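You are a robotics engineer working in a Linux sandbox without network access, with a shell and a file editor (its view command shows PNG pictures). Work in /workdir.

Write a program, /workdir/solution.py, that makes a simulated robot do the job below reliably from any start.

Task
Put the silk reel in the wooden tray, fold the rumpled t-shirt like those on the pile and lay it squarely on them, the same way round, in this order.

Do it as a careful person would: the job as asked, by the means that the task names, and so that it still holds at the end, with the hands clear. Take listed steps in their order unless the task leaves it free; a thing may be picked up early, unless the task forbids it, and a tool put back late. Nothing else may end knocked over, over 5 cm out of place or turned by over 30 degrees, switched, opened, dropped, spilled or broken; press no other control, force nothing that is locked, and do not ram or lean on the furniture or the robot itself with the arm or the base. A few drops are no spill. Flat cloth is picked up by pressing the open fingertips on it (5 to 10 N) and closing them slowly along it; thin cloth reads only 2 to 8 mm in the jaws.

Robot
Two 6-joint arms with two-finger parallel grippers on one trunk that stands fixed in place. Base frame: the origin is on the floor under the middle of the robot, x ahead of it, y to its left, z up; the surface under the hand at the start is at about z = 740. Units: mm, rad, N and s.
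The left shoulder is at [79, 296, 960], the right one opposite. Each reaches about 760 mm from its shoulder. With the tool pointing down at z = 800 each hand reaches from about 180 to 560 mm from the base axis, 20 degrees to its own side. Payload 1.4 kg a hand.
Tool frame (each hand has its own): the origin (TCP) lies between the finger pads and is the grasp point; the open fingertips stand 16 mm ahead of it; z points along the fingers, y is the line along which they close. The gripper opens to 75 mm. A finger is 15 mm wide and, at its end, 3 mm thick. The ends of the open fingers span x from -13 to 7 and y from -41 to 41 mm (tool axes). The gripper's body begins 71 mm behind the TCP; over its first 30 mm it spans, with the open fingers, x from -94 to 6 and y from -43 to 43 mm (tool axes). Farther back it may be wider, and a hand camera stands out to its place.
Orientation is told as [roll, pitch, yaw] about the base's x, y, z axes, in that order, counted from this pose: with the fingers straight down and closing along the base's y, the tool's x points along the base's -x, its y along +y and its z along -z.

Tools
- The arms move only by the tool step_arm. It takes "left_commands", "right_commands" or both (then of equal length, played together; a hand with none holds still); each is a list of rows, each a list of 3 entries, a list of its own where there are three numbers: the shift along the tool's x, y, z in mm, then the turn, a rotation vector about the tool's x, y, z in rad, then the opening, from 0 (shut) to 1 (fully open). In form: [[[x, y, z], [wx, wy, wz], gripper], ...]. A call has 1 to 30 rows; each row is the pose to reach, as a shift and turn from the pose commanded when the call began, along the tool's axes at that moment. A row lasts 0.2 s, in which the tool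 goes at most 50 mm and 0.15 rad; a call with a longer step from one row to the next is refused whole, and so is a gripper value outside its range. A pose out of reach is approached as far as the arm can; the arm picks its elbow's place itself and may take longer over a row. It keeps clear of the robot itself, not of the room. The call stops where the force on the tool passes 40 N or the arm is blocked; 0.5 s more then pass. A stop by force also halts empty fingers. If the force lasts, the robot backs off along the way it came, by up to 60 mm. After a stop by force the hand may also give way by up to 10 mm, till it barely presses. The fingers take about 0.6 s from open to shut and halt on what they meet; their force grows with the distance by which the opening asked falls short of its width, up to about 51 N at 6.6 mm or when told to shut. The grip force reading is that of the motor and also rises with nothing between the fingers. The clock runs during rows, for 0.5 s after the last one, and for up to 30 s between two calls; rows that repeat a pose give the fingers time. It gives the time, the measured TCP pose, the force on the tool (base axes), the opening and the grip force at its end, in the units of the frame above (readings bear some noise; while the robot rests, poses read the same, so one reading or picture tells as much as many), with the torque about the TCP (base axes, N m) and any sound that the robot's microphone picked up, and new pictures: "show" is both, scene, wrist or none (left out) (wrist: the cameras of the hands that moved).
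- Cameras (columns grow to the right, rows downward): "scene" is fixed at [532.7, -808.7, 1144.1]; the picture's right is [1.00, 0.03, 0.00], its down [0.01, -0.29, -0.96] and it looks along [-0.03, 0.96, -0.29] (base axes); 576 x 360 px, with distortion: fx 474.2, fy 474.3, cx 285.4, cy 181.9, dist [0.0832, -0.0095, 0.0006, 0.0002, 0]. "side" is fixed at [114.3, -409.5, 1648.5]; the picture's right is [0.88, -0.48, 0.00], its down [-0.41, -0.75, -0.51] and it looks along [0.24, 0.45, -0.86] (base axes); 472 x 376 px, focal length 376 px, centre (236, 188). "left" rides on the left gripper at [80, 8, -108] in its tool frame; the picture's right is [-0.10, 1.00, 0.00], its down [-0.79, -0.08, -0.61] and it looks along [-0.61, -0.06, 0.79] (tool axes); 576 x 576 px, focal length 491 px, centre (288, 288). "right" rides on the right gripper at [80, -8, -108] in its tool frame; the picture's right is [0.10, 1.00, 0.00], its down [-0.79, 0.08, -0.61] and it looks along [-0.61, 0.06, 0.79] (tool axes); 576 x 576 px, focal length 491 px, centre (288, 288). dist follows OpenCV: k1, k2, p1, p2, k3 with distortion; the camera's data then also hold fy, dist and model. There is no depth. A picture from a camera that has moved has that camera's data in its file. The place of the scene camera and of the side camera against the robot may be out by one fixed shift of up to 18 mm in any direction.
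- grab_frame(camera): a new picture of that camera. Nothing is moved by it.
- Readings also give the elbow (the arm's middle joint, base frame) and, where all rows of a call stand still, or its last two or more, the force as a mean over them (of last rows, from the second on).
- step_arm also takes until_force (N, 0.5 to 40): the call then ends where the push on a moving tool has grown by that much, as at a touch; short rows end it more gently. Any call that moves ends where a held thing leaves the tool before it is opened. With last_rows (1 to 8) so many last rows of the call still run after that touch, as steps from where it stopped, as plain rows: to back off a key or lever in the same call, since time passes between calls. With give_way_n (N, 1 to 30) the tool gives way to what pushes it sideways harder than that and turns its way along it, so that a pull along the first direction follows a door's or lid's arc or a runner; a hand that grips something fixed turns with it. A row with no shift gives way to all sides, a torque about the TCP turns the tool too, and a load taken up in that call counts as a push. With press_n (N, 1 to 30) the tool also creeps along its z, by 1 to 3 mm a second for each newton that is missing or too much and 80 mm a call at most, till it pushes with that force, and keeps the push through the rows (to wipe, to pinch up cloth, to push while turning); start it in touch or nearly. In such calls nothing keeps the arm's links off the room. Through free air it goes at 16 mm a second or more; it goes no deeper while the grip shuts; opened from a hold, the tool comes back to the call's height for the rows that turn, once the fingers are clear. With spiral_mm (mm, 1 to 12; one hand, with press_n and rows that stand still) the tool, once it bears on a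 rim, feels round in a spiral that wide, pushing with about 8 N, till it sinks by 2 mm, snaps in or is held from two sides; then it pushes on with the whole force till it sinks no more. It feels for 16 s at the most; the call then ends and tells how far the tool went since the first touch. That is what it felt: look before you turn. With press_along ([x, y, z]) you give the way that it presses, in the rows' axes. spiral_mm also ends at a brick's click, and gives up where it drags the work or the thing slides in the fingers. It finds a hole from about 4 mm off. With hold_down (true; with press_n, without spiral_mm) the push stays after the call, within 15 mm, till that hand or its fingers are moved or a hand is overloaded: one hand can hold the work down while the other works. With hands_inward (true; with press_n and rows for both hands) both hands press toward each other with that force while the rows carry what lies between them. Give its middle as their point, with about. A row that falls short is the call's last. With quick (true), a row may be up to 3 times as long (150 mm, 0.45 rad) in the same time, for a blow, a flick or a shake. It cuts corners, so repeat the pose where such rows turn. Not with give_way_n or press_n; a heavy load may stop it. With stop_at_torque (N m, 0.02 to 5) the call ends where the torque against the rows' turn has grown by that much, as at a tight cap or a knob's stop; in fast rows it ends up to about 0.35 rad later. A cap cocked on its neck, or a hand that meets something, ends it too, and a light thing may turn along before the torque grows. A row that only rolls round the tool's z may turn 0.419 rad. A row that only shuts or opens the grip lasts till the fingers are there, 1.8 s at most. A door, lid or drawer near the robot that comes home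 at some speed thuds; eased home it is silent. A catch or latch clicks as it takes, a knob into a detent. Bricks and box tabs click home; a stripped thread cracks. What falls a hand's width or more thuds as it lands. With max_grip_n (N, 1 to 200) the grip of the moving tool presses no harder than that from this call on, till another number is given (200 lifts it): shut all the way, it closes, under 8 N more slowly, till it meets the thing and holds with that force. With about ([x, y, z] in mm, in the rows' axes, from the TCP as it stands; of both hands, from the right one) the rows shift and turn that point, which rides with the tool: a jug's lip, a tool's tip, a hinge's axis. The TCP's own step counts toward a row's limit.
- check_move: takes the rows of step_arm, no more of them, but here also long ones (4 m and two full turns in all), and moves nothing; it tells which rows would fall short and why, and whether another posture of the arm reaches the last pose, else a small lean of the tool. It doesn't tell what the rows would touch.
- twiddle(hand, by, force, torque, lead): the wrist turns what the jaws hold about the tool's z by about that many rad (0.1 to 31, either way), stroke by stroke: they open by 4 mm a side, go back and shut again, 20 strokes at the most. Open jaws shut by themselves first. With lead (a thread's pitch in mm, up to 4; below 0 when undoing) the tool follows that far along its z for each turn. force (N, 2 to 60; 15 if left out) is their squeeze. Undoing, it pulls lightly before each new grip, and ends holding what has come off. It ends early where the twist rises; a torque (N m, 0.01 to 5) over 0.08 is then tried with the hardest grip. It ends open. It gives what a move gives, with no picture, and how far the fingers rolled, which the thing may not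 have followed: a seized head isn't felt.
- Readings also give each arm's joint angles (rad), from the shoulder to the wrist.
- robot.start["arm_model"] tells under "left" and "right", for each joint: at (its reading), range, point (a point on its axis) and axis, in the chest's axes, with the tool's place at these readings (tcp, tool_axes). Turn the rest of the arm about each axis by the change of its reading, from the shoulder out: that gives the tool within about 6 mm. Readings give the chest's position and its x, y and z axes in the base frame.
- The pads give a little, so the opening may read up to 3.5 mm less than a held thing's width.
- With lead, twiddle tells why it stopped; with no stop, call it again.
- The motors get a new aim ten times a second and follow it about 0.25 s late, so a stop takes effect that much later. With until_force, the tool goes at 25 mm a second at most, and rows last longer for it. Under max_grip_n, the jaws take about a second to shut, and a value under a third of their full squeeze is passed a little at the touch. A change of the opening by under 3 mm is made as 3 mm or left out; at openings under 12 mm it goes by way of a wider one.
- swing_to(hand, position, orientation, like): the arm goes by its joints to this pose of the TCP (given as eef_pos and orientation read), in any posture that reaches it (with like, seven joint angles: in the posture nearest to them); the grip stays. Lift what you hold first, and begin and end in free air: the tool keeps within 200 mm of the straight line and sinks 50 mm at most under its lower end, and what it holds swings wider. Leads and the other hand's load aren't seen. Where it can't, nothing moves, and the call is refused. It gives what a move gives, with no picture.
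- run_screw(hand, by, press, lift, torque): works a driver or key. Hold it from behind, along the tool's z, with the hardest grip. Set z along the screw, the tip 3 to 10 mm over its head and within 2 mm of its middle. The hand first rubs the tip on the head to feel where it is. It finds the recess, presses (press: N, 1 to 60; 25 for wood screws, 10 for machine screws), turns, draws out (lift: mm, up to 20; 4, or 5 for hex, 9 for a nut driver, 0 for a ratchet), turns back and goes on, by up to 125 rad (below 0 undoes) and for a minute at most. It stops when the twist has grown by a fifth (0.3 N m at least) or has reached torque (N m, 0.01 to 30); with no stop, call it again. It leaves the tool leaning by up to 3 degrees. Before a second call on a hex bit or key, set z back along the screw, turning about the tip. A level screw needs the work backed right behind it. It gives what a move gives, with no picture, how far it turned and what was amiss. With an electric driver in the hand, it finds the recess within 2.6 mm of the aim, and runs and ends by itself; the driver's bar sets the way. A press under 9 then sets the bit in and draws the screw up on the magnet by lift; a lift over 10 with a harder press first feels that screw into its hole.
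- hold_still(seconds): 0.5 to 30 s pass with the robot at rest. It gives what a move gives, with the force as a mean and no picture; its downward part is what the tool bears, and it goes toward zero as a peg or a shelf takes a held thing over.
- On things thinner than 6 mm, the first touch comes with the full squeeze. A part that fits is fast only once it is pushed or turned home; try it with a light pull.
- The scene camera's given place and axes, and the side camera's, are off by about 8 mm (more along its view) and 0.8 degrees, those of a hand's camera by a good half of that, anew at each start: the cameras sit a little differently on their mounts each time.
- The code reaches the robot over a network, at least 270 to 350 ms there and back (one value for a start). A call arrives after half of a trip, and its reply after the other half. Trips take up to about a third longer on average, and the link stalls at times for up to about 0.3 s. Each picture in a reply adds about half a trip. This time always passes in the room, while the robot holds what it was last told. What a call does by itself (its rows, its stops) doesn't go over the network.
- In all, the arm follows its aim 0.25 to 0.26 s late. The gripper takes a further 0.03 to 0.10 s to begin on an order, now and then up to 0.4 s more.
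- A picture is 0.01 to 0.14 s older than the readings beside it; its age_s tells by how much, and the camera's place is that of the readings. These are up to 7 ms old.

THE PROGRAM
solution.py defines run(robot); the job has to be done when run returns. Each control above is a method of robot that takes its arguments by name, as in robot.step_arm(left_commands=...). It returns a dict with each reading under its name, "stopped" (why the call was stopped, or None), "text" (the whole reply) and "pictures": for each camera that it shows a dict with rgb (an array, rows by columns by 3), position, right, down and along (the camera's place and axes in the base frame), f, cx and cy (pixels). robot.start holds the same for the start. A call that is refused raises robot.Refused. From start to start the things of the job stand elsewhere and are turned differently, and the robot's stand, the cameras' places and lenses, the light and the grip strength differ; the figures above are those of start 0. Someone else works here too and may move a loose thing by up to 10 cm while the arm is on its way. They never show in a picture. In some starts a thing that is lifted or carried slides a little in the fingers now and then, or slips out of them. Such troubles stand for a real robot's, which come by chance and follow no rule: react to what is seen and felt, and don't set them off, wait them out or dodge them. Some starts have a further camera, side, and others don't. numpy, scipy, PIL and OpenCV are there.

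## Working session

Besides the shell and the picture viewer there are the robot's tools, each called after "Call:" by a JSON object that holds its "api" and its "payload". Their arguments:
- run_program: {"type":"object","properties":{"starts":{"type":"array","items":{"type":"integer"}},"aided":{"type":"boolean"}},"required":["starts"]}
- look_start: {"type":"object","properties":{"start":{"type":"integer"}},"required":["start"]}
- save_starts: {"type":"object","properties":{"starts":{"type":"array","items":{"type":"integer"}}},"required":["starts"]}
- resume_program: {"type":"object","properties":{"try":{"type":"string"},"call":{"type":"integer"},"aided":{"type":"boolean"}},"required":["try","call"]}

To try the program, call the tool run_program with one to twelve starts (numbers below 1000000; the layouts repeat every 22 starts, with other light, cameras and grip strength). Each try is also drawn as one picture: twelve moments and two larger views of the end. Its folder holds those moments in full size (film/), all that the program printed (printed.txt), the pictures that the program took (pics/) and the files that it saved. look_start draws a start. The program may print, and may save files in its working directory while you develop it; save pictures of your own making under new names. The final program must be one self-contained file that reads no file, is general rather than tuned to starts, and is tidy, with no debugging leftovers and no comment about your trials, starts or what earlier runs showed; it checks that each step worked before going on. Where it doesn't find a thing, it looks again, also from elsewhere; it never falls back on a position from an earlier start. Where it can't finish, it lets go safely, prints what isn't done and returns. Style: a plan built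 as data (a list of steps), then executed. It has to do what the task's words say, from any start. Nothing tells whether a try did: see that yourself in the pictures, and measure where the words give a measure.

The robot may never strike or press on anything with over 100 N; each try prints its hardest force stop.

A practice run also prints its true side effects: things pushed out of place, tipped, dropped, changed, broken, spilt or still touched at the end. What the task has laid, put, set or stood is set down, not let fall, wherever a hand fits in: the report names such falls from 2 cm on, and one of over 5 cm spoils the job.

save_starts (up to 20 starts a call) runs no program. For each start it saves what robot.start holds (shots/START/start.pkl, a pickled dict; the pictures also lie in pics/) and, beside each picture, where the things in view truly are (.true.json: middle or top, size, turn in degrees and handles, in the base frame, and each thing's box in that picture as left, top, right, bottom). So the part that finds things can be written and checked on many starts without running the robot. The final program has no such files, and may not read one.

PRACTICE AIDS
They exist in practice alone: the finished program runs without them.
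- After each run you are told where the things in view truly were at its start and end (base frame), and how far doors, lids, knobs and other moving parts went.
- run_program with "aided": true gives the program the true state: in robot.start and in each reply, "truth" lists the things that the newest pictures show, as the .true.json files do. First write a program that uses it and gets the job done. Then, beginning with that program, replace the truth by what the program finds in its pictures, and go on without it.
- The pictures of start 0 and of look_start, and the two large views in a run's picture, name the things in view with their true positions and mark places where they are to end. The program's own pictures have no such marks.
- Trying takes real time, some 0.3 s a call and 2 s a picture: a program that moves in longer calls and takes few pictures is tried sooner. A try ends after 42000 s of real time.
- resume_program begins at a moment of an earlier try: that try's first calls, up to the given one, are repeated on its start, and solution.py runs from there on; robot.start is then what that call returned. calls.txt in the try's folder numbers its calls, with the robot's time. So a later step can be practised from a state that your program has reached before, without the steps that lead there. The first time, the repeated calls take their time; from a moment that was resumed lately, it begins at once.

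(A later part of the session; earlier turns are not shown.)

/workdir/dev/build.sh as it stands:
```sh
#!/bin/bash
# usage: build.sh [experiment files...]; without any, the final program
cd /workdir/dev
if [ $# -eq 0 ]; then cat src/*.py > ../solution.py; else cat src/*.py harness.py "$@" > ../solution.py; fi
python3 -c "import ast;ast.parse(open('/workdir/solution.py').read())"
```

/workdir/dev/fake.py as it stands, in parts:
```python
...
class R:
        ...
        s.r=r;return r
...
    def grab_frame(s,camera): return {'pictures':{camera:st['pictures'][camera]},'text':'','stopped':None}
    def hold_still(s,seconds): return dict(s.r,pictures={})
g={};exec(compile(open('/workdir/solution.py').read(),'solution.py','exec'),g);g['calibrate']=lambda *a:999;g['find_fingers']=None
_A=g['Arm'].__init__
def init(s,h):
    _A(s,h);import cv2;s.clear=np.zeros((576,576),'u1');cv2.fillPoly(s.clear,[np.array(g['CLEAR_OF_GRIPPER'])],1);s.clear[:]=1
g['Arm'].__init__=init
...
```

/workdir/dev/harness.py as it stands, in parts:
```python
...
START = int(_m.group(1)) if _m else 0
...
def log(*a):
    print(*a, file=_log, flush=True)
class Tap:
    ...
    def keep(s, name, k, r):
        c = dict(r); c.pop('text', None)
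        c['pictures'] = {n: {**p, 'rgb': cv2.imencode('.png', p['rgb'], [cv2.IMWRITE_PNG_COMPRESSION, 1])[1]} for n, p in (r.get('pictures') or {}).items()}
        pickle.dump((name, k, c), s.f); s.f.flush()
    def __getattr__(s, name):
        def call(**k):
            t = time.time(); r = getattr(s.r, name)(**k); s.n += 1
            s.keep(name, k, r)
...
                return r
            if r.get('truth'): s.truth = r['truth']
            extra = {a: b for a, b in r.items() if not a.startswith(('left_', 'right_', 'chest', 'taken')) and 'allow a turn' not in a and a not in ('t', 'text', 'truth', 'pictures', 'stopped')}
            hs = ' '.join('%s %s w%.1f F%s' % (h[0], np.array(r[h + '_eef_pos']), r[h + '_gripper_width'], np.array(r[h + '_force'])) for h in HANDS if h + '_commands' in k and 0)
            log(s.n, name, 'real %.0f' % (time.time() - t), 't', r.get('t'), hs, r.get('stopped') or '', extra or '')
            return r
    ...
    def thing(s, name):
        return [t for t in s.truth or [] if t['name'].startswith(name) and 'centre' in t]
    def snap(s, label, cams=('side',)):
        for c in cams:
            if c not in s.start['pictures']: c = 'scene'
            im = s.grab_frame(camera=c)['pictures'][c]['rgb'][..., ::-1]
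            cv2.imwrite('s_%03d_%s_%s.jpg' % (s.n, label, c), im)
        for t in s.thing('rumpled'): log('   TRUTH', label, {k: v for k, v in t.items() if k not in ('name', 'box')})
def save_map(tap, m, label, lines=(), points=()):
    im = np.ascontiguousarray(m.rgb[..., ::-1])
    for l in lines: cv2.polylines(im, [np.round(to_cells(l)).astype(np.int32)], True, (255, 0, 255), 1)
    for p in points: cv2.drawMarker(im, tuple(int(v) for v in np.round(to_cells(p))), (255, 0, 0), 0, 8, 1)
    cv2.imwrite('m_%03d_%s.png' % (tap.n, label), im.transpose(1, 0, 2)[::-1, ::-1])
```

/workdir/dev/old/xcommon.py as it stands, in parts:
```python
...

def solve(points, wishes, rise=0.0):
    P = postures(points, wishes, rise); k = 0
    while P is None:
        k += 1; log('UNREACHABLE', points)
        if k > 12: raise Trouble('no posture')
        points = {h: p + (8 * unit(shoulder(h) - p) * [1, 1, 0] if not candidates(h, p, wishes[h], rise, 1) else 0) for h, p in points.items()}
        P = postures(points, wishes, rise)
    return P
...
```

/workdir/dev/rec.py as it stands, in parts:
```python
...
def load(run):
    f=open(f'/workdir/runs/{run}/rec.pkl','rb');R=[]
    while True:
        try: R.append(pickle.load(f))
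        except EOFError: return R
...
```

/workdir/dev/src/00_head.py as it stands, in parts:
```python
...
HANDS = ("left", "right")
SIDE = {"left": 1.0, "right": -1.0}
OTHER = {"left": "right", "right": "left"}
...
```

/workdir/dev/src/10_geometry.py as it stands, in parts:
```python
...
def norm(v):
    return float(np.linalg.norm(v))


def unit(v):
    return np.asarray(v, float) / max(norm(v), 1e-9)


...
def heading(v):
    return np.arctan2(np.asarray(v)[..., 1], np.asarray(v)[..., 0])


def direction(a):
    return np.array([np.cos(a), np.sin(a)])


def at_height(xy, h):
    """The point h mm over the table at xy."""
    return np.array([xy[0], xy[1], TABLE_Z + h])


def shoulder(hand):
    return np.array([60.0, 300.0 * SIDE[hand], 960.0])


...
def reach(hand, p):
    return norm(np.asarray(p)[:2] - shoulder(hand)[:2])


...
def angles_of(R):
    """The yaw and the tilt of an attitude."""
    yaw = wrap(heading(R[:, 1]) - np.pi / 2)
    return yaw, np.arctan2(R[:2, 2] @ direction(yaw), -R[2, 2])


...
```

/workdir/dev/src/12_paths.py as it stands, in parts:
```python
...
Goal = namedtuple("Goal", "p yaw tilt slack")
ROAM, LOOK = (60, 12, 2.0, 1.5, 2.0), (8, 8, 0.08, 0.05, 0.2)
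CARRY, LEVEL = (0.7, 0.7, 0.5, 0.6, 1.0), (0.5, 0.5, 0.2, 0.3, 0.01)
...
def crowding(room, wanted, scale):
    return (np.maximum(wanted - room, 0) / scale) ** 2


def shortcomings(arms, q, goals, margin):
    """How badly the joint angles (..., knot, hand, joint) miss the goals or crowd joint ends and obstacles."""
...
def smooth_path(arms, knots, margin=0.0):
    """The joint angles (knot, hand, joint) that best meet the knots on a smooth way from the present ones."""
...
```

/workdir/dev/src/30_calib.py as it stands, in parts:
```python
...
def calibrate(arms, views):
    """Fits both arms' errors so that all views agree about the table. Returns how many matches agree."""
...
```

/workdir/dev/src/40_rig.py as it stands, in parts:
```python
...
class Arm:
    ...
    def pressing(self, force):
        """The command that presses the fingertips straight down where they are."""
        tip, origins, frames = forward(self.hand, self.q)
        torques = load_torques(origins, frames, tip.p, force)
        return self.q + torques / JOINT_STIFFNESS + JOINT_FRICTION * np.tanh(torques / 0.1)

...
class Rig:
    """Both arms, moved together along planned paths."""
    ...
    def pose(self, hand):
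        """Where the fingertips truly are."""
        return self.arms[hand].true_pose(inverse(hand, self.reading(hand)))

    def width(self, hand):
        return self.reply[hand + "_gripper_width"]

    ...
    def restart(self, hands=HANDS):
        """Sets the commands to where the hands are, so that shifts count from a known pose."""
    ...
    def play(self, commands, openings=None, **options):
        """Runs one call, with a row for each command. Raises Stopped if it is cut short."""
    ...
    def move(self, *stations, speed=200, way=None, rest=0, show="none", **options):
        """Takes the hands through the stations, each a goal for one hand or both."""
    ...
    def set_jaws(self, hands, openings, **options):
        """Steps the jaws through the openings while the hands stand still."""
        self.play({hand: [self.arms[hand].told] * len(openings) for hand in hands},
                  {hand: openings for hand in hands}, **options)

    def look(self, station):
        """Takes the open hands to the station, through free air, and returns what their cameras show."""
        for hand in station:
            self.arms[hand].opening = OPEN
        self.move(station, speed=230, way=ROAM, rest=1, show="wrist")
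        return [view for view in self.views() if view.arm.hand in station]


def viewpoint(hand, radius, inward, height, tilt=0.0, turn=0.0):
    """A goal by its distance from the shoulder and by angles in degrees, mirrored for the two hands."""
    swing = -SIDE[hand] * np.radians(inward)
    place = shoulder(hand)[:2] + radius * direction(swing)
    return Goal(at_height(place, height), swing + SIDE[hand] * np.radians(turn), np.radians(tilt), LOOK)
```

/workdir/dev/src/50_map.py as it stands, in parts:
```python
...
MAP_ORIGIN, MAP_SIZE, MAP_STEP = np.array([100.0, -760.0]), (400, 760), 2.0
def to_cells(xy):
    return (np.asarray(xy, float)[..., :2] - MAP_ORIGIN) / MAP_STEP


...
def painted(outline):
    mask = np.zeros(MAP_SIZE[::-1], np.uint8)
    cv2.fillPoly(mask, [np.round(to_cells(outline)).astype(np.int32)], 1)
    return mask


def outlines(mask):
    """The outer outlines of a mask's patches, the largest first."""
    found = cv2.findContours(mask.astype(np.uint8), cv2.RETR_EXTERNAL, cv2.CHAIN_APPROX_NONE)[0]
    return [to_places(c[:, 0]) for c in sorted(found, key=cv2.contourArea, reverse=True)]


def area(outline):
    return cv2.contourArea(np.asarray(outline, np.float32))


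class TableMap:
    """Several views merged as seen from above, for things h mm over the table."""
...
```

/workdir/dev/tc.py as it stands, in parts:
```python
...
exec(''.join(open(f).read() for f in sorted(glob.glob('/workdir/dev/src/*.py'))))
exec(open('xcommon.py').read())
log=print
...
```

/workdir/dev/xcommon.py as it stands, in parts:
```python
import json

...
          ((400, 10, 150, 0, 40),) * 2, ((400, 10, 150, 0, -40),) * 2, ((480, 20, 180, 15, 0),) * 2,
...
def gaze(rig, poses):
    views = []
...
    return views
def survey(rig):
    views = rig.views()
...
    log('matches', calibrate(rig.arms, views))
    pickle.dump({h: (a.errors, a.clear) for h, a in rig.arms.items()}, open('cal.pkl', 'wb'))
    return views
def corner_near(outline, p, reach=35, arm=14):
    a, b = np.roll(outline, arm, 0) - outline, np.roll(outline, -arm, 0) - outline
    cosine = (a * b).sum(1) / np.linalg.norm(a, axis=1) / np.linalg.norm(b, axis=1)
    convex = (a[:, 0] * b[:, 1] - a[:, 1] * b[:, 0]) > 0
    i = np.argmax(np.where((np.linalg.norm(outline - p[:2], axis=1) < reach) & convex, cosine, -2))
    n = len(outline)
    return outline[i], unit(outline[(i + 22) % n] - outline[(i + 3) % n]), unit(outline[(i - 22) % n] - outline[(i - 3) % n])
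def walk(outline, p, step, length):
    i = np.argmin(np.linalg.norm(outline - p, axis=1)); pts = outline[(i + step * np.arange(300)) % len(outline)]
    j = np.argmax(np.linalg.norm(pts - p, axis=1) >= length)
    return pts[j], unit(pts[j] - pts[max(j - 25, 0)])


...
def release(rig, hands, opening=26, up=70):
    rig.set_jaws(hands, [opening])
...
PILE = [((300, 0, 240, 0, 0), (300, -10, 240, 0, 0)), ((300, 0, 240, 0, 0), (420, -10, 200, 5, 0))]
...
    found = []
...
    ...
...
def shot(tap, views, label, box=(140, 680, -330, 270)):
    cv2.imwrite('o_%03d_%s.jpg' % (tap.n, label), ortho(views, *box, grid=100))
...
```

```bash
cd /workdir/dev && python3 - <<'E'
old=open('old/xcommon.py').read()
a=old.index('def corner_near');b=old.index('def solve');c=old.index('def shot')
new='''
SURVEY = [((230, -8, 195, -15, 0), (230, -15, 195, -15, 0)), ((300, 0, 250, 0, 0), (300, -10, 250, 0, 0)),
          ((400, 10, 150, 0, 40),) * 2, ((400, 10, 150, 0, -40),) * 2, ((480, 20, 180, 15, 0),) * 2,
          ((320, 33, 245, 0, 0),) * 2, ((230, 35, 195, -15, 0),) * 2]
def gaze(rig, poses):
    views = []
    for l, r in poses: views += rig.look({'left': viewpoint('left', *l), 'right': viewpoint('right', *r)})
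    return views
def survey(rig):
    views = rig.views()
    rig.restart()
    views += gaze(rig, SURVEY)
    log('matches', calibrate(rig.arms, views))
    pickle.dump({h: (a.errors, a.clear) for h, a in rig.arms.items()}, open('cal.pkl', 'wb'))
    return views
''' + old[a:b] + '''
def lifted(station, h, slack=None):
    return {k: g._replace(p=g.p + [0, 0, h], slack=slack or g.slack) for k, g in station.items()}
def where(rig, label, hands=HANDS):
    log('  ', label, *['%s off %s ang %s w %.1f' % (h[0], rig.pose(h).p - rig.arms[h].goal.p, np.degrees(angles_of(rig.pose(h).R)).round(), rig.width(h)) for h in hands])
def strain(rig, station):
    knots = {h: [station[h]] for h in HANDS}
    q = smooth_path(rig.arms, {h: [station[h]] * 6 for h in HANDS})[-1:]
    return float(np.sum(shortcomings(rig.arms, q, {h: Goal(*map(np.array, zip(*knots[h]))) for h in HANDS}, 0) ** 2))
def pinch(rig, station, opening=32, closing=(24, 16, 0), force=7, top=8.0):
    for h in station: rig.arms[h].opening = opening
    rig.move(lifted(station, 90), way=ROAM)
    rig.move(lifted(station, top + 6), speed=150)
    where(rig, 'over', station)
    rig.move(station, speed=100)
    rows = {h: [rig.arms[h].told + (rig.arms[h].pressing(force) - rig.arms[h].told) * s for s in [.5, 1, 1, 1] + [1] * len(closing)] for h in station}
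    rig.play(rows, {h: [opening] * 4 + list(closing) for h in station})
    where(rig, 'pressed', station)
def release(rig, hands, opening=26, up=70):
    rig.set_jaws(hands, [opening])
    rig.move(lifted({h: rig.arms[h].goal for h in hands}, up, CARRY), speed=150)
STRIP = [((480, 20, 180, 15, 0),) * 2, ((400, 25, 200, 0, 0),) * 2, ((290, 35, 215, -8, 0),) * 2]
PILE = [((300, 0, 240, 0, 0), (300, -10, 240, 0, 0)), ((300, 0, 240, 0, 0), (420, -10, 200, 5, 0))]
def strip_place(near, obstacles):
    """The middle and the heading of the strip that keep it clear of the other things and suit both arms."""
    free = cv2.distanceTransform(1 - obstacles, cv2.DIST_L2, 5) * MAP_STEP
    rim = np.array([(a, u) for a in np.linspace(-225, 225, 10) for u in (-100, 0, 110)])
    found = []
    for angle in -SIDE[near] * np.radians(np.arange(0, 41, 5)):
        along, across = direction(angle), direction(angle + np.pi / 2)
        for middle in np.mgrid[400:521:10, -160:161:10].reshape(2, -1).T:
            cells = to_cells(middle + rim @ [along, across]).astype(int)
            inner = middle - 188 * along - SIDE[near] * 110 * across
            outer = middle + 180 * along - SIDE[near] * 110 * across
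            arm = unit(outer - shoulder(OTHER[near])[:2])
            gap = abs((inner - shoulder(OTHER[near])[:2]) @ [arm[1], -arm[0]])
            far = reach(OTHER[near], middle + 180 * along + SIDE[near] * 110 * across)
            hem = (middle + rim @ [along, across])[:, 0].min()
            found.append((crowding(free[cells[:, 1], cells[:, 0]].min(), 50, 12) + crowding(gap, 270, 50) + crowding(inner[0], 250, 15)
                          + crowding(-far, -600, 60) + crowding(hem, 215, 15) + (angle / 0.5) ** 2, angle, middle))
    cost, angle, middle = min(found, key=lambda f: f[0])
    log('strip place', near, 'cost %.1f' % cost, middle, np.degrees(angle))
    return middle, angle
def true_obstacles(tap):
    mask = np.zeros(MAP_SIZE[::-1], np.uint8)
    T = json.load(open('/workdir/shots/%d/pics/000_side.true.json' % (START % 22)))['things']
    pile = np.array([t['centre'][:2] for t in T if t['name'].startswith('folded') and t['centre'][2] > 760][0])
    tray = np.array([t['centre'][:2] for t in T if t['name'] == 'wooden tray'][0])
    mask |= painted(pile + np.array([(-115, -95), (115, -95), (115, 95), (-115, 95)]))
    cv2.circle(mask, tuple(int(v) for v in to_cells(tray)), 40, 1, -1)
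    return mask, pile
''' + old[c:]
open('xcommon.py','w').write('import json\n'+new)
E
cat > exp8.py <<'E'
# span, pinch u, turn height, turn u, closing
VARIANTS = {15: (372, 102, 180, 130, 1), 37: (365, 102, 150, 150, 0), 59: (380, 102, 205, 110, 1), 81: (372, 102, 120, 170, 0),
            16: (372, 102, 180, 130, 1), 1: (372, 102, 180, 130, 1), 0: (372, 102, 150, 150, 0), 21: (372, 102, 180, 130, 1), 9: (372, 102, 150, 150, 1), 20: (372, 102, 150, 150, 0), 3: (372, 102, 205, 110, 0)}
def run(robot):
    tap = Tap(robot); rig = Rig(tap); span, pu, th, tu, slow = VARIANTS[START]; log(VARIANTS[START])
    closing = (24, 16, 0) if slow else (0,)
    T = tap.thing('rumpled')[0]; c = np.array(T['own_corners'])
    obstacles, pile = true_obstacles(tap)
    views = survey(rig); m = TableMap(views)
    out = min(outlines(m.cloth)[:2], key=lambda o: norm(o.mean(0) - T['centre'][:2]))
    tipc, e1, e2 = corner_near(out, c[2])
    edge, _ = walk(out, tipc, 1 if e1[0] > e2[0] else -1, 192 - (pu - 92) * 1.1)
    axis = heading(edge - tipc) - np.radians(57.7)
    p, hem, seam = corner_near(out, c[1])
    if hem[0] > seam[0]: hem, seam = seam, hem
    top, low = Goal(at_height(edge - 18 * direction(axis), 0), axis, 0, LEVEL), Goal(at_height(p + (156 - pu) * hem + 35 * seam, 0), heading(seam), 0, LEVEL)
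    save_map(tap, m, 'start', [out], [top.p, low.p])
    costs = {near: strain(rig, {near: low, OTHER[near]: top}) for near in HANDS}; log('points', top.p, low.p, costs)
    near = 'left' if costs['left'] < costs['right'] + 3 else 'right'; far = OTHER[near]
    middle, angle = strip_place(near, obstacles); along, across = direction(angle), direction(angle + np.pi / 2)
    def line(u, h, s=span): return {far: Goal(at_height(middle + s / 2 * along + u * across, h), angle, 0, CARRY), near: Goal(at_height(middle - s / 2 * along + u * across, h), angle, 0, CARRY)}
    station = {near: low, far: top}
    pinch(rig, station, 32, closing)
    rig.move(lifted(station, 110, CARRY), line(-20, 270, span - 20), line(-50, 375), rest=2, speed=160); where(rig, 'hang')
    tap.snap('hang', ('scene',))
    rig.move(line(-90, 350), line(-50, 295), line(tu - 60 - (180 - th) * .5, 235), line(tu, th), speed=120); tap.snap('turn', ('scene',)); where(rig, 'turn')
    rig.move(line(min(tu - 50, 70), min(th, 175)), line(-20, 90), line(-80, 28), line(-96, 8), speed=120); where(rig, 'down')
    release(rig, HANDS)
    views = gaze(rig, STRIP); shot(tap, views, 'strip', (140, 720, -330, 330)); tap.snap('strip', ('scene',))
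    m = TableMap(views, 8)
    out = min([o for o in outlines(m.cloth) if area(o) > 20000], key=lambda o: norm(o.mean(0) - middle))
    L = (out - middle) @ np.array([along, across]).T
    a = L[:, 0].max() - 232; sel = L[np.abs(L[:, 0] - a) < 12, 1]
    log('strip', L[:, 0].min(), L[:, 0].max(), sel.min(), sel.max())
    w = sel.max() - sel.min() - 24; c0 = middle + a * along + (sel.max() + sel.min()) / 2 * across
    def bar(c, t, h, s=CARRY, w=w): return {k: Goal(at_height(c + SIDE[k] * w / 2 * direction(t + np.pi / 2), h), t - SIDE[k] * np.pi / 2, .2, s) for k in HANDS}
    save_map(tap, m, 'strip', [out], [g.p for g in bar(c0, angle, 0).values()])
    pinch(rig, bar(c0, angle, 0, LEVEL), 38, closing, top=14)
    w2 = w + 6
    rig.move(bar(c0, angle, 150, w=w2), bar(c0, angle, 290, w=w2), speed=120, rest=1); tap.snap('half', ('scene',)); where(rig, 'half')
    rig.move(bar(pile + [125, 0], 0, 290, w=w2), speed=150, rest=3); tap.snap('over', ('scene',)); where(rig, 'over')
    rig.move(*[bar(pile + [x, 0], 0, h, w=w2) for x, h in ((125, 262), (75, 220), (-20, 140), (-90, 75), (-110, 55))], speed=100); where(rig, 'laid')
    tap.snap('laid', ('scene',))
    release(rig, HANDS)
    shot(tap, gaze(rig, PILE), 'end', (140, 680, int(pile[1]) - 300, int(pile[1]) + 300)); tap.snap('end', ('side', 'scene'))
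E
python3 - <<'E'
p='/workdir/dev/fake.py';s=open(p).read()
s=s.replace("    def grab_frame","    def check_move(s,**k): return {'text':'every row is in reach'}\n    def swing_to(s,**k): return dict(s.r,pictures={})\n    def grab_frame")
open(p,'w').write(s)
p='/workdir/dev/harness.py';s=open(p).read()
s=s.replace("            s.keep(name, k, r)\n","            s.keep(name, k, r)\n            if name == 'check_move':\n                if 'every row' not in r['text']: log(s.n, 'CHECK', r['text'][:300])\n                return r\n")
s=s.replace("for h in HANDS if h + '_commands' in k)","for h in HANDS if h + '_commands' in k and 0)")
open(p,'w').write(s)
E
./build.sh xcommon.py exp8.py && for s in 15 1 21 9 20; do python3 fake.py $s; grep -v "step_arm\|grab\|TRUTH\|swing" /tmp/dry_start$s/log.txt | cut -c1-200; done
```

```text
Traceback (most recent call last):
  File "/workdir/dev/fake.py", line 40, in <module>
    g['run'](R())
    ~~~~~~~~^^^^^
  File "solution.py", line 812, in run
    tap = Tap(robot); rig = Rig(tap); span, pu, th, tu, slow = VARIANTS[START]; log(VARIANTS[START])
                            ~~~^^^^^
  File "solution.py", line 516, in __init__
    self.arms = {hand: Arm(hand, inverse(hand, self.reading(hand)), OPEN if self.width(hand) > 40 else 0.0)
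                       ~~~^^^^^^^^^^^^^^^^^^^^^^^^^^^^^^^^^^^^^^^^^^^^^^^^^^^^^^^^^^^^^^^^^^^^^^^^^^^^^^^^^
TypeError: init() takes 2 positional arguments but 4 were given
Traceback (most recent call last):
  File "/workdir/dev/fake.py", line 40, in <module>
    g['run'](R())
    ~~~~~~~~^^^^^
  File "solution.py", line 812, in run
    tap = Tap(robot); rig = Rig(tap); span, pu, th, tu, slow = VARIANTS[START]; log(VARIANTS[START])
                            ~~~^^^^^
  File "solution.py", line 516, in __init__
    self.arms = {hand: Arm(hand, inverse(hand, self.reading(hand)), OPEN if self.width(hand) > 40 else 0.0)
                       ~~~^^^^^^^^^^^^^^^^^^^^^^^^^^^^^^^^^^^^^^^^^^^^^^^^^^^^^^^^^^^^^^^^^^^^^^^^^^^^^^^^^
TypeError: init() takes 2 positional arguments but 4 were given
Traceback (most recent call last):
  File "/workdir/dev/fake.py", line 40, in <module>
    g['run'](R())
    ~~~~~~~~^^^^^
  File "solution.py", line 812, in run
    tap = Tap(robot); rig = Rig(tap); span, pu, th, tu, slow = VARIANTS[START]; log(VARIANTS[START])
                            ~~~^^^^^
  File "solution.py", line 516, in __init__
    self.arms = {hand: Arm(hand, inverse(hand, self.reading(hand)), OPEN if self.width(hand) > 40 else 0.0)
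                       ~~~^^^^^^^^^^^^^^^^^^^^^^^^^^^^^^^^^^^^^^^^^^^^^^^^^^^^^^^^^^^^^^^^^^^^^^^^^^^^^^^^^
TypeError: init() takes 2 positional arguments but 4 were given
Traceback (most recent call last):
  File "/workdir/dev/fake.py", line 40, in <module>
    g['run'](R())
    ~~~~~~~~^^^^^
  File "solution.py", line 812, in run
    tap = Tap(robot); rig = Rig(tap); span, pu, th, tu, slow = VARIANTS[START]; log(VARIANTS[START])
                            ~~~^^^^^
  File "solution.py", line 516, in __init__
    self.arms = {hand: Arm(hand, inverse(hand, self.reading(hand)), OPEN if self.width(hand) > 40 else 0.0)
                       ~~~^^^^^^^^^^^^^^^^^^^^^^^^^^^^^^^^^^^^^^^^^^^^^^^^^^^^^^^^^^^^^^^^^^^^^^^^^^^^^^^^^
TypeError: init() takes 2 positional arguments but 4 were given
Traceback (most recent call last):
  File "/workdir/dev/fake.py", line 40, in <module>
    g['run'](R())
    ~~~~~~~~^^^^^
  File "solution.py", line 812, in run
    tap = Tap(robot); rig = Rig(tap); span, pu, th, tu, slow = VARIANTS[START]; log(VARIANTS[START])
                            ~~~^^^^^
  File "solution.py", line 516, in __init__
    self.arms = {hand: Arm(hand, inverse(hand, self.reading(hand)), OPEN if self.width(hand) > 40 else 0.0)
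                       ~~~^^^^^^^^^^^^^^^^^^^^^^^^^^^^^^^^^^^^^^^^^^^^^^^^^^^^^^^^^^^^^^^^^^^^^^^^^^^^^^^^^
TypeError: init() takes 2 positional arguments but 4 were given
```

```bash
cd /workdir/dev && sed -i 's/def init(s,h):/def init(s,*h):/; s/_A(s,h);/_A(s,*h);/' fake.py && for s in 15 1 21 9 20; do python3 fake.py $s 2>&1 | tail -3; grep -v "step_arm\|grab\|TRUTH\|swing" /tmp/dry_start$s/log.txt | cut -c1-160 | sed -n '3,7p;$p'; done
```

```text
    tray = np.array([t['centre'][:2] for t in T if t['name'] == 'wooden tray'][0])
                     ~^^^^^^^^^^
KeyError: 'centre'
(372, 102, 180, 130, 1)
    tray = np.array([t['centre'][:2] for t in T if t['name'] == 'wooden tray'][0])
                     ~^^^^^^^^^^
KeyError: 'centre'
(372, 102, 180, 130, 1)
    tray = np.array([t['centre'][:2] for t in T if t['name'] == 'wooden tray'][0])
                     ~^^^^^^^^^^
KeyError: 'centre'
(372, 102, 180, 130, 1)
    tray = np.array([t['centre'][:2] for t in T if t['name'] == 'wooden tray'][0])
                     ~^^^^^^^^^^
KeyError: 'centre'
(372, 102, 150, 150, 1)
    tray = np.array([t['centre'][:2] for t in T if t['name'] == 'wooden tray'][0])
                     ~^^^^^^^^^^
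KeyError: 'centre'
(372, 102, 150, 150, 0)
```

```bash
cd /workdir/dev && cat > mktruth.py <<'E'
import json,glob
L={}
for s in range(22):
    T={}
    for f in glob.glob(f'/workdir/shots/{s}/pics/000_*.true.json'):
        for t in json.load(open(f))['things']:
            if 'centre' in t and not (t['name'].startswith('folded') and t['centre'][2]<760): T[t['name'].split()[0]]=t
    L[s]={k:T[k] for k in ('rumpled','wooden','silk','folded')}
json.dump(L,open('/workdir/dev/layouts.json','w'))
print(L[0])
E
python3 mktruth.py && python3 - <<'E'
p='/workdir/dev/xcommon.py';s=open(p).read()
a=s.index("    T = json.load");b=s.index("    mask |= painted")
s=s[:a]+"    T = json.load(open('/workdir/dev/layouts.json'))[str(START % 22)]\n    pile, tray = np.array(T['folded']['centre'][:2]), np.array(T['wooden']['centre'][:2])\n"+s[b:]
open(p,'w').write(s)
E
./build.sh xcommon.py exp8.py; for s in 15 1 21 9 20; do python3 fake.py $s 2>&1 | tail -3; grep -v "step_arm\|grab\|TRUTH\|swing" /tmp/dry_start$s/log.txt | cut -c1-160 | sed -n '3,7p;$p'; done
```

```text
{'rumpled': {'name': 'rumpled t-shirt', 'centre': [372.0, 119.0, 748.0], 'corners': [[418.0, 322.0, 742.0], [173.0, 49.0, 742.0], [404.0, -126.0, 743.0], [565.0, 151.0, 749.0]], 'top_z': 794.0, 'own_corners': [[300.0, 270.0, 742.0], [173.0, 49.0, 742.0], [415.0, -121.0, 743.0], [429.0, 317.0, 741.0]], 'lies_open': 0.67, 'neck': [547.0, 110.0, 742.0], 'box': [0, 0, 391, 311]}, 'wooden': {'name': 'wooden tray', 'centre': [285.0, 405.0, 750.0], 'size': [110.0, 130.0, 20.0], 'yaw': -107.0, 'tilt': 0, 'foot_top_z': [740.0, 760.0], 'box': [415, 0, 576, 87]}, 'silk': {'name': 'silk reel', 'centre': [666.0, -145.0, 761.0], 'size': [33.0, 32.0, 42.0], 'yaw': -50.0, 'tilt': 0, 'foot_top_z': [740.0, 782.0], 'box': [0, 379, 11, 408]},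 'folded': {'name': 'folded yellow t-shirt', 'centre': [338.0, -267.0, 771.0], 'size': [189.0, 229.0, 21.0], 'yaw': -89.0, 'tilt': 0, 'foot_top_z': [761.0, 782.0]}}
points [518.  -29.4 740. ] [ 398.7 -130.2  740. ] {'left': 80.23573136129295, 'right': 3.9309088820048452}
strip place right cost 2.6 [460  70] 40.0
   over r off [-4.  -1.7 -6. ] ang [42. 24.] w 32.0 l off [ 1.8  0.4 -4.5] ang [-10.  19.] w 32.0
   pressed r off [-32.  -17.1 -23.4] ang [42. 17.] w 3.0 l off [-28.4  19.  -42.1] ang [-10.  12.] w 3.0
   hang l off [-0.7 -1.3 12.2] ang [38. 44.] w 3.0 r off [-0.6 -3.9  6.3] ang [39. 29.] w 3.0
   laid l off [ -5.3   4.2 -10. ] ang [-93.  27.] w 3.0 r off [-4.   0.5 -4.1] ang [76.  7.] w 3.0
points [532.1 110.5 740. ] [250.2 126.2 740. ] {'left': 7.0008682642214835, 'right': 0.7034402492554174}
strip place right cost 3.8 [460 150] 40.0
   over r off [-1.4 -3.5 -7.6] ang [-9. -6.] w 32.0 l off [ 1.8  0.1 -4.2] ang [ 5. 14.] w 32.0
   pressed r off [ -0.4 -17.4 -31.6] ang [-10.  -7.] w 3.0 l off [-25.5  10.4 -33.7] ang [5. 7.] w 3.0
   hang l off [-0.5 -1.3 11.9] ang [35. 47.] w 3.0 r off [ 0.9 -3.1  7.4] ang [39. 32.] w 3.0
   laid l off [-4.1  1.6 -6.6] ang [-90.   2.] w 3.0 r off [-3.9 -0.4 -3.5] ang [88. 15.] w 3.0
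points [ 632.6 -166.7  740. ] [ 346.7 -145.9  740. ] {'left': 3.0421859059240868, 'right': 776.5443892767987}
strip place left cost 2.6 [460 -70] -40.0
   over l off [ 1.7 -0.4 -4.5] ang [-12.  13.] w 32.0 r off [ 1.8 -1.1 -4.2] ang [16. 28.] w 32.0
   pressed l off [-14.2  22.5 -36.2] ang [-12.   8.] w 3.0 r off [-42.1 -10.1 -48.9] ang [16. 18.] w 3.0
   hang l off [-3.6  0.   6.6] ang [-41.  29.] w 3.0 r off [-0.9 -3.1  9.4] ang [-40.  35.] w 3.0
   laid l off [ -3.7   5.  -12. ] ang [-93.  37.] w 3.0 r off [-3.9  0.6 -6.4] ang [64.  4.] w 3.0
points [ 494.1 -130.3  740. ] [215.5 -63.4 740. ] {'left': 0.3694162484274641, 'right': 4.315098656371248}
strip place left cost 2.6 [460 -80] -40.0
   over l off [-1.4  3.4 -6.3] ang [-19.  -0.] w 32.0 r off [ 2.   0.1 -4.2] ang [-6.  2.] w 32.0
   pressed l off [ -3.3  15.5 -22.1] ang [-18.   2.] w 3.0 r off [-12.4  -7.4 -29.4] ang [-6. -1.] w 3.0
   hang l off [-3.9  0.4  6.5] ang [-41.  29.] w 3.0 r off [-0.2 -3.  10. ] ang [-40.  36.] w 3.0
   laid l off [-5.3  4.2 -9.8] ang [-93.  25.] w 3.0 r off [-3.9  1.1 -5.3] ang [64.  2.] w 3.0
points [576.  -81.9 740. ] [299.6 -42.7 740. ] {'left': 1.2299781888971049, 'right': 23.659924130070607}
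strip place left cost 4.1 [ 500 -120] -40.0
   over l off [-1.8  3.4 -6.7] ang [-15.  -2.] w 32.0 r off [ 1.7 -0.3 -4.5] ang [-0. 19.] w 32.0
   pressed l off [ -4.1  12.3 -25. ] ang [-15.  -2.] w 3.0 r off [-31.5 -12.3 -41.4] ang [ 1. 12.] w 3.0
   hang l off [-2.5 -1.8  8.4] ang [-41.  33.] w 3.0 r off [-0.  -3.1 11.3] ang [-40.  44.] w 3.0
   laid l off [ -3.7   5.2 -10.7] ang [-93.  27.] w 3.0 r off [-3.9  0.5 -5.8] ang [68.  6.] w 3.0
```

```bash
cd /workdir/dev && sed -i 's/crowding(gap, 270, 50)/crowding(gap, 215, 45)/; s/(angle \/ 0.5) \*\* 2/(angle \/ 0.35) ** 2/' xcommon.py && ./build.sh xcommon.py exp8.py; for s in 15 1 21 9 20 0 3; do python3 fake.py $s 2>&1 | tail -3; grep "strip place" /tmp/dry_start$s/log.txt; done
```

```text
strip place right cost 3.2 [460  70] 25.0
strip place right cost 3.6 [470 130] 29.999999999999996
strip place left cost 3.1 [460 -70] -25.0
strip place left cost 3.1 [460 -70] -25.0
strip place left cost 3.5 [ 470 -120] -29.999999999999996
strip place left cost 3.4 [460 -20] -20.0
strip place right cost 3.2 [460  70] 25.0
```

Call:
{"api": "run_program", "payload": {"starts": [15,37,59,81,16,1,0,21,9,20,3], "aided": true}}

```text
start 15: the program ran to its end; ended at 99 s after 66 calls; force stops 0; side effects: none; picture: runs/010_start15/film.png
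truly, at the start (base frame, mm): silk reel middle [532.0, -309.0, 761.0], turned 12.0 degrees; wooden tray top [266.0, 271.0, 744.0], turned -117.0 degrees; rumpled t-shirt middle [411.0, 54.0, 748.0], its own corners (two of the hem, then the upper outer ends) [[331.0, 202.0, 742.0], [216.0, -26.0, 742.0], [467.0, -183.0, 743.0], [458.0, 255.0, 741.0]], the middle of its top edge [586.0, 55.0, 742.0], 67% lying open; wooden tray middle [266.0, 271.0, 750.0], turned -117.0 degrees; folded yellow t-shirt middle [338.0, -367.0, 771.0], turned -89.0 degrees; folded yellow t-shirt middle [349.0, -374.0, 750.0], turned -91.0 degrees
truly, at the end (base frame, mm): silk reel middle [532.0, -309.0, 761.0], turned 12.0 degrees; wooden tray top [266.0, 271.0, 744.0], turned -117.0 degrees; rumpled t-shirt middle [316.0, -375.0, 790.0], its own corners (two of the hem, then the upper outer ends) [[411.0, -310.0, 786.0], [363.0, -497.0, 742.0], [387.0, -433.0, 792.0], [394.0, -364.0, 788.0]], the middle of its top edge [437.0, -361.0, 783.0], 36% lying open; folded yellow t-shirt middle [338.0, -367.0, 771.0], turned -89.0 degrees; folded yellow t-shirt middle [349.0, -374.0, 750.0], turned -91.0 degrees; wooden tray middle [266.0, 271.0, 750.0], turned -117.0 degrees; neck disc middle [319.0, -655.0, 744.0], turned -90.0 degrees; shoulder piece middle [222.0, -655.0, 753.0], turned -77.0 degrees; form slice middle [418.0, -772.0, 753.0], turned -97.0 degrees
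truly, parts that move: window handle turns from 0 (shut) to 90 (open) degrees: 0 at the start, 0 to 0 on the way, 0 at the end

start 37: the program ran to its end; ended at 106 s after 66 calls; force stops 0; side effects: none; picture: runs/010_start37/film.png
truly, at the start (base frame, mm): silk reel middle [532.0, -309.0, 761.0], turned 12.0 degrees; wooden tray top [266.0, 271.0, 744.0], turned -117.0 degrees; rumpled t-shirt middle [411.0, 54.0, 748.0], its own corners (two of the hem, then the upper outer ends) [[331.0, 202.0, 742.0], [216.0, -26.0, 742.0], [467.0, -183.0, 743.0], [458.0, 255.0, 741.0]], the middle of its top edge [586.0, 55.0, 742.0], 67% lying open; wooden tray middle [266.0, 271.0, 750.0], turned -117.0 degrees; folded yellow t-shirt middle [338.0, -367.0, 771.0], turned -89.0 degrees; folded yellow t-shirt middle [349.0, -374.0, 750.0], turned -91.0 degrees
truly, at the end (base frame, mm): silk reel middle [532.0, -309.0, 761.0], turned 12.0 degrees; wooden tray top [266.0, 271.0, 744.0], turned -117.0 degrees; rumpled t-shirt middle [321.0, -371.0, 790.0], its own corners (two of the hem, then the upper outer ends) [[411.0, -305.0, 793.0], [380.0, -461.0, 773.0], [405.0, -430.0, 786.0], [395.0, -376.0, 788.0]], the middle of its top edge [434.0, -357.0, 783.0], 34% lying open; folded yellow t-shirt middle [338.0, -367.0, 771.0], turned -89.0 degrees; folded yellow t-shirt middle [349.0, -374.0, 750.0], turned -91.0 degrees; wooden tray middle [266.0, 271.0, 750.0], turned -117.0 degrees; shoulder piece middle [222.0, -655.0, 753.0], turned -77.0 degrees

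start 59: the program ran to its end; ended at 111 s after 66 calls; force stops 0; side effects: none; picture: runs/010_start59/film.png
truly, at the start (base frame, mm): silk reel middle [532.0, -309.0, 761.0], turned 12.0 degrees; wooden tray top [266.0, 271.0, 744.0], turned -117.0 degrees; rumpled t-shirt middle [411.0, 54.0, 748.0], its own corners (two of the hem, then the upper outer ends) [[331.0, 202.0, 742.0], [216.0, -26.0, 742.0], [467.0, -183.0, 743.0], [458.0, 255.0, 741.0]], the middle of its top edge [586.0, 55.0, 742.0], 67% lying open; folded yellow t-shirt middle [338.0, -367.0, 771.0], turned -89.0 degrees; folded yellow t-shirt middle [349.0, -374.0, 750.0], turned -91.0 degrees; wooden tray middle [266.0, 271.0, 750.0], turned -117.0 degrees; neck disc middle [319.0, -655.0, 744.0], turned -90.0 degrees
truly, at the end (base frame, mm): silk reel middle [532.0, -309.0, 761.0], turned 12.0 degrees; rumpled t-shirt middle [320.0, -376.0, 788.0], its own corners (two of the hem, then the upper outer ends) [[411.0, -293.0, 796.0], [358.0, -461.0, 770.0], [385.0, -465.0, 777.0], [383.0, -360.0, 787.0]], the middle of its top edge [435.0, -368.0, 783.0], 36% lying open; folded yellow t-shirt middle [338.0, -367.0, 771.0], turned -89.0 degrees; folded yellow t-shirt middle [349.0, -374.0, 750.0], turned -91.0 degrees; wooden tray middle [266.0, 271.0, 750.0], turned -117.0 degrees

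start 81: the program ran to its end; ended at 98 s after 66 calls; force stops 0; side effects: none; picture: runs/010_start81/film.png
truly, at the start (base frame, mm): silk reel middle [532.0, -309.0, 761.0], turned 12.0 degrees; wooden tray top [266.0, 271.0, 744.0], turned -117.0 degrees; rumpled t-shirt middle [411.0, 54.0, 748.0], its own corners (two of the hem, then the upper outer ends) [[331.0, 202.0, 742.0], [216.0, -26.0, 742.0], [467.0, -183.0, 743.0], [458.0, 255.0, 741.0]], the middle of its top edge [586.0, 55.0, 742.0], 67% lying open; wooden tray middle [266.0, 271.0, 750.0], turned -117.0 degrees; folded yellow t-shirt middle [338.0, -367.0, 771.0], turned -89.0 degrees; folded yellow t-shirt middle [349.0, -374.0, 750.0], turned -91.0 degrees
truly, at the end (base frame, mm): silk reel middle [532.0, -309.0, 761.0], turned 12.0 degrees; wooden tray top [266.0, 271.0, 744.0], turned -117.0 degrees; rumpled t-shirt middle [322.0, -375.0, 789.0], its own corners (two of the hem, then the upper outer ends) [[401.0, -308.0, 783.0], [390.0, -462.0, 771.0], [392.0, -468.0, 773.0], [392.0, -372.0, 787.0]], the middle of its top edge [433.0, -354.0, 783.0], 35% lying open; folded yellow t-shirt middle [338.0, -367.0, 771.0], turned -89.0 degrees; folded yellow t-shirt middle [349.0, -374.0, 750.0], turned -91.0 degrees; wooden tray middle [266.0, 271.0, 750.0], turned -117.0 degrees

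start 16: the program ran to its end; ended at 102 s after 66 calls; force stops 0; side effects: none; picture: runs/010_start16/film.png
truly, at the start (base frame, mm): silk reel middle [577.0, -325.0, 761.0], turned -42.0 degrees; wooden tray top [349.0, 303.0, 744.0], turned -107.0 degrees; rumpled t-shirt middle [424.0, -47.0, 748.0], its own corners (two of the hem, then the upper outer ends) [[344.0, 101.0, 742.0], [229.0, -127.0, 742.0], [480.0, -284.0, 743.0], [471.0, 154.0, 741.0]], the middle of its top edge [599.0, -46.0, 742.0], 67% lying open; folded yellow t-shirt middle [338.0, -417.0, 771.0], turned -89.0 degrees; folded yellow t-shirt middle [349.0, -424.0, 750.0], turned -91.0 degrees; wooden tray middle [349.0, 303.0, 750.0], turned -107.0 degrees
truly, at the end (base frame, mm): silk reel middle [577.0, -325.0, 761.0], turned -42.0 degrees; wooden tray top [349.0, 303.0, 744.0], turned -107.0 degrees; rumpled t-shirt middle [342.0, -408.0, 792.0], its own corners (two of the hem, then the upper outer ends) [[418.0, -347.0, 795.0], [414.0, -521.0, 765.0], [424.0, -446.0, 785.0], [405.0, -408.0, 789.0]], the middle of its top edge [456.0, -385.0, 774.0], 34% lying open; wooden tray middle [349.0, 303.0, 750.0], turned -107.0 degrees

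start 1: the program crashed; ended at 75 s after 53 calls; force stops 0; side effects: ct top is still touched; picture: runs/010_start1/film.png
truly, at the start (base frame, mm): silk reel middle [574.0, -149.0, 761.0], turned 67.0 degrees; wooden tray top [288.0, 479.0, 744.0], turned -112.0 degrees; rumpled t-shirt middle [382.0, 200.0, 748.0], its own corners (two of the hem, then the upper outer ends) [[281.0, 334.0, 742.0], [202.0, 91.0, 742.0], [473.0, -26.0, 743.0], [398.0, 406.0, 741.0]], the middle of its top edge [555.0, 227.0, 742.0], 67% lying open; folded yellow t-shirt middle [338.0, -217.0, 771.0], turned -89.0 degrees; neck disc middle [319.0, -505.0, 744.0], turned -90.0 degrees; folded yellow t-shirt middle [349.0, -224.0, 750.0], turned -91.0 degrees; wooden tray middle [288.0, 479.0, 750.0], turned -112.0 degrees
truly, at the end (base frame, mm): silk reel middle [574.0, -149.0, 761.0], turned 67.0 degrees; wooden tray top [288.0, 479.0, 744.0], turned -112.0 degrees; rumpled t-shirt middle [487.0, 127.0, 751.0], its own corners (two of the hem, then the upper outer ends) [[287.0, 50.0, 742.0], [325.0, -33.0, 742.0], [553.0, 218.0, 749.0], [601.0, 133.0, 741.0]], the middle of its top edge [648.0, 228.0, 742.0], 51% lying open; folded yellow t-shirt middle [338.0, -217.0, 771.0], turned -89.0 degrees; folded yellow t-shirt middle [349.0, -224.0, 750.0], turned -91.0 degrees; wooden tray middle [288.0, 479.0, 750.0], turned -112.0 degrees
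Traceback (most recent call last):
  File "solution.py", line 846, in run
    rig.move(bar(c0, angle, 150, w=w2), bar(c0, angle, 290, w=w2), speed=120, rest=1); tap.snap('half', ('scene',)); where(rig, 'half')
    ~~~~~~~~^^^^^^^^^^^^^^^^^^^^^^^^^^^^^^^^^^^^^^^^^^^^^^^^^^^^^^^^^^^^^^^^^^^^^^^^^
  File "solution.py", line 591, in move
    self.play({hand: commands[hand][part] for hand in HANDS}, show=show if part is parts[-1] else "none", **options)
    ~~~~~~~~~^^^^^^^^^^^^^^^^^^^^^^^^^^^^^^^^^^^^^^^^^^^^^^^^^^^^^^^^^^^^^^^^^^^^^^^^^^^^^^^^^^^^^^^^^^^^^^^^^^^^^^^
  File "solution.py", line 556, in play
    raise Stopped(stopped)
<run_path>.Stopped: stopped in row 5 (right hand): the held thing left the tool; the commanded pose is now the measured one

start 0: the program crashed; ended at 32 s after 23 calls; force stops 0; side effects: none; picture: runs/010_start0/film.png
truly, at the start (base frame, mm): silk reel middle [666.0, -145.0, 761.0], turned -50.0 degrees; wooden tray top [285.0, 405.0, 744.0], turned -107.0 degrees; rumpled t-shirt middle [372.0, 119.0, 748.0], its own corners (two of the hem, then the upper outer ends) [[300.0, 270.0, 742.0], [173.0, 49.0, 742.0], [415.0, -121.0, 743.0], [429.0, 317.0, 741.0]], the middle of its top edge [547.0, 110.0, 742.0], 67% lying open; folded yellow t-shirt middle [338.0, -267.0, 771.0], turned -89.0 degrees; folded yellow t-shirt middle [349.0, -274.0, 750.0], turned -91.0 degrees; neck disc middle [319.0, -555.0, 744.0], turned -90.0 degrees; wooden tray middle [285.0, 405.0, 750.0], turned -107.0 degrees
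truly, at the end (base frame, mm): silk reel middle [666.0, -145.0, 761.0], turned -50.0 degrees; wooden tray top [285.0, 405.0, 744.0], turned -107.0 degrees; rumpled t-shirt middle [372.0, 119.0, 748.0], its own corners (two of the hem, then the upper outer ends) [[300.0, 270.0, 742.0], [173.0, 49.0, 742.0], [415.0, -121.0, 743.0], [429.0, 317.0, 741.0]], the middle of its top edge [547.0, 110.0, 742.0], 67% lying open; wooden tray middle [285.0, 405.0, 750.0], turned -107.0 degrees; folded yellow t-shirt middle [338.0, -267.0, 771.0], turned -89.0 degrees; folded yellow t-shirt middle [349.0, -274.0, 750.0], turned -91.0 degrees
Traceback (most recent call last):
  File "solution.py", line 829, in run
    pinch(rig, station, 32, closing)
    ~~~~~^^^^^^^^^^^^^^^^^^^^^^^^^^^
  File "solution.py", line 757, in pinch
    rig.move(station, speed=100)
    ~~~~~~~~^^^^^^^^^^^^^^^^^^^^
  File "solution.py", line 586, in move
    raise Trouble("the arms find no way")
<run_path>.Trouble: the arms find no way

start 21: the program ran to its end; ended at 114 s after 68 calls; force stops 0; side effects: none; picture: runs/010_start21/film.png
truly, at the start (base frame, mm): silk reel middle [589.0, -356.0, 761.0], turned 42.0 degrees; wooden tray top [424.0, 320.0, 744.0], turned -117.0 degrees; rumpled t-shirt middle [491.0, -80.0, 748.0], its own corners (two of the hem, then the upper outer ends) [[390.0, 54.0, 742.0], [310.0, -188.0, 742.0], [581.0, -306.0, 743.0], [508.0, 126.0, 741.0]], the middle of its top edge [665.0, -54.0, 742.0], 67% lying open; folded yellow t-shirt middle [388.0, -467.0, 771.0], turned -89.0 degrees; folded yellow t-shirt middle [399.0, -474.0, 750.0], turned -91.0 degrees; wooden tray middle [424.0, 320.0, 750.0], turned -117.0 degrees
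truly, at the end (base frame, mm): silk reel middle [589.0, -356.0, 761.0], turned 42.0 degrees; wooden tray top [424.0, 320.0, 744.0], turned -117.0 degrees; rumpled t-shirt middle [382.0, -435.0, 793.0], its own corners (two of the hem, then the upper outer ends) [[486.0, -390.0, 781.0], [469.0, -495.0, 797.0], [441.0, -477.0, 789.0], [462.0, -401.0, 797.0]], the middle of its top edge [494.0, -406.0, 784.0], 31% lying open; folded yellow t-shirt middle [388.0, -467.0, 771.0], turned -89.0 degrees; folded yellow t-shirt middle [399.0, -474.0, 750.0], turned -91.0 degrees; wooden tray middle [424.0, 320.0, 750.0], turned -117.0 degrees

start 9: the program crashed; ended at 32 s after 23 calls; force stops 0; side effects: none; picture: runs/010_start9/film.png
truly, at the start (base frame, mm): silk reel middle [542.0, -431.0, 761.0], turned -139.0 degrees; wooden tray top [340.0, 280.0, 744.0], turned -100.0 degrees; rumpled t-shirt middle [365.0, -30.0, 748.0], its own corners (two of the hem, then the upper outer ends) [[290.0, 121.0, 742.0], [167.0, -103.0, 742.0], [412.0, -268.0, 743.0], [418.0, 170.0, 741.0]], the middle of its top edge [540.0, -35.0, 742.0], 67% lying open; folded yellow t-shirt middle [338.0, -417.0, 771.0], turned -89.0 degrees; folded yellow t-shirt middle [349.0, -424.0, 750.0], turned -91.0 degrees; wooden tray middle [340.0, 280.0, 750.0], turned -100.0 degrees; shoulder piece middle [222.0, -705.0, 753.0], turned -77.0 degrees; neck disc middle [319.0, -705.0, 744.0], turned -90.0 degrees
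truly, at the end (base frame, mm): silk reel middle [542.0, -431.0, 761.0], turned -139.0 degrees; wooden tray top [340.0, 280.0, 744.0], turned -100.0 degrees; rumpled t-shirt middle [365.0, -30.0, 748.0], its own corners (two of the hem, then the upper outer ends) [[290.0, 121.0, 742.0], [167.0, -103.0, 742.0], [412.0, -268.0, 743.0], [418.0, 170.0, 741.0]], the middle of its top edge [540.0, -35.0, 742.0], 67% lying open; folded yellow t-shirt middle [338.0, -417.0, 771.0], turned -89.0 degrees; folded yellow t-shirt middle [349.0, -424.0, 750.0], turned -91.0 degrees; wooden tray middle [340.0, 280.0, 750.0], turned -100.0 degrees
Traceback (most recent call last):
  File "solution.py", line 829, in run
    pinch(rig, station, 32, closing)
    ~~~~~^^^^^^^^^^^^^^^^^^^^^^^^^^^
  File "solution.py", line 757, in pinch
    rig.move(station, speed=100)
    ~~~~~~~~^^^^^^^^^^^^^^^^^^^^
  File "solution.py", line 586, in move
    raise Trouble("the arms find no way")
<run_path>.Trouble: the arms find no way

start 20: the program ran to its end; ended at 103 s after 66 calls; force stops 0; side effects: none; picture: runs/010_start20/film.png
truly, at the start (base frame, mm): silk reel middle [573.0, -294.0, 761.0], turned 109.0 degrees; wooden tray top [333.0, 214.0, 744.0], turned -97.0 degrees; rumpled t-shirt middle [443.0, -1.0, 748.0], its own corners (two of the hem, then the upper outer ends) [[357.0, 144.0, 742.0], [251.0, -89.0, 742.0], [508.0, -235.0, 743.0], [481.0, 202.0, 741.0]], the middle of its top edge [618.0, 7.0, 742.0], 68% lying open; folded yellow t-shirt middle [388.0, -417.0, 771.0], turned -89.0 degrees; folded yellow t-shirt middle [399.0, -424.0, 750.0], turned -91.0 degrees; wooden tray middle [333.0, 214.0, 750.0], turned -97.0 degrees
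truly, at the end (base frame, mm): silk reel middle [548.0, -327.0, 761.0], turned 112.0 degrees; wooden tray top [333.0, 214.0, 744.0], turned -97.0 degrees; rumpled t-shirt middle [393.0, -414.0, 789.0], its own corners (two of the hem, then the upper outer ends) [[481.0, -316.0, 770.0], [437.0, -514.0, 762.0], [464.0, -444.0, 791.0], [488.0, -309.0, 760.0]], the middle of its top edge [506.0, -451.0, 779.0], 36% lying open; folded yellow t-shirt middle [399.0, -424.0, 750.0], turned -91.0 degrees; wooden tray middle [333.0, 214.0, 750.0], turned -97.0 degrees

start 3: the program crashed; ended at 30 s after 20 calls; force stops 0; side effects: none; picture: runs/010_start3/film.png
truly, at the start (base frame, mm): silk reel middle [546.0, -187.0, 761.0], turned -90.0 degrees; wooden tray top [260.0, 352.0, 744.0], turned -127.0 degrees; rumpled t-shirt middle [408.0, 34.0, 748.0], its own corners (two of the hem, then the upper outer ends) [[295.0, 159.0, 742.0], [238.0, -90.0, 742.0], [519.0, -182.0, 743.0], [405.0, 241.0, 741.0]], the middle of its top edge [578.0, 77.0, 742.0], 67% lying open; folded yellow t-shirt middle [338.0, -367.0, 771.0], turned -89.0 degrees; folded yellow t-shirt middle [349.0, -374.0, 750.0], turned -91.0 degrees; wooden tray middle [260.0, 352.0, 750.0], turned -127.0 degrees
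truly, at the end (base frame, mm): silk reel middle [546.0, -187.0, 761.0], turned -90.0 degrees; wooden tray top [260.0, 352.0, 744.0], turned -127.0 degrees; rumpled t-shirt middle [408.0, 34.0, 748.0], its own corners (two of the hem, then the upper outer ends) [[295.0, 159.0, 742.0], [238.0, -90.0, 742.0], [519.0, -182.0, 743.0], [405.0, 241.0, 741.0]], the middle of its top edge [578.0, 77.0, 742.0], 67% lying open; folded yellow t-shirt middle [338.0, -367.0, 771.0], turned -89.0 degrees; folded yellow t-shirt middle [349.0, -374.0, 750.0], turned -91.0 degrees; wooden tray middle [260.0, 352.0, 750.0], turned -127.0 degrees
Traceback (most recent call last):
  File "solution.py", line 829, in run
    pinch(rig, station, 32, closing)
    ~~~~~^^^^^^^^^^^^^^^^^^^^^^^^^^^
  File "solution.py", line 754, in pinch
    rig.move(lifted(station, 90), way=ROAM)
    ~~~~~~~~^^^^^^^^^^^^^^^^^^^^^^^^^^^^^^^
  File "solution.py", line 591, in move
    self.play({hand: commands[hand][part] for hand in HANDS}, show=show if part is parts[-1] else "none", **options)
    ~~~~~~~~~^^^^^^^^^^^^^^^^^^^^^^^^^^^^^^^^^^^^^^^^^^^^^^^^^^^^^^^^^^^^^^^^^^^^^^^^^^^^^^^^^^^^^^^^^^^^^^^^^^^^^^^
  File "solution.py", line 556, in play
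    raise Stopped(stopped)
<run_path>.Stopped: stopped in row 10 (left hand): the arm was blocked (arm near the other arm); the commanded pose is now the measured one
```

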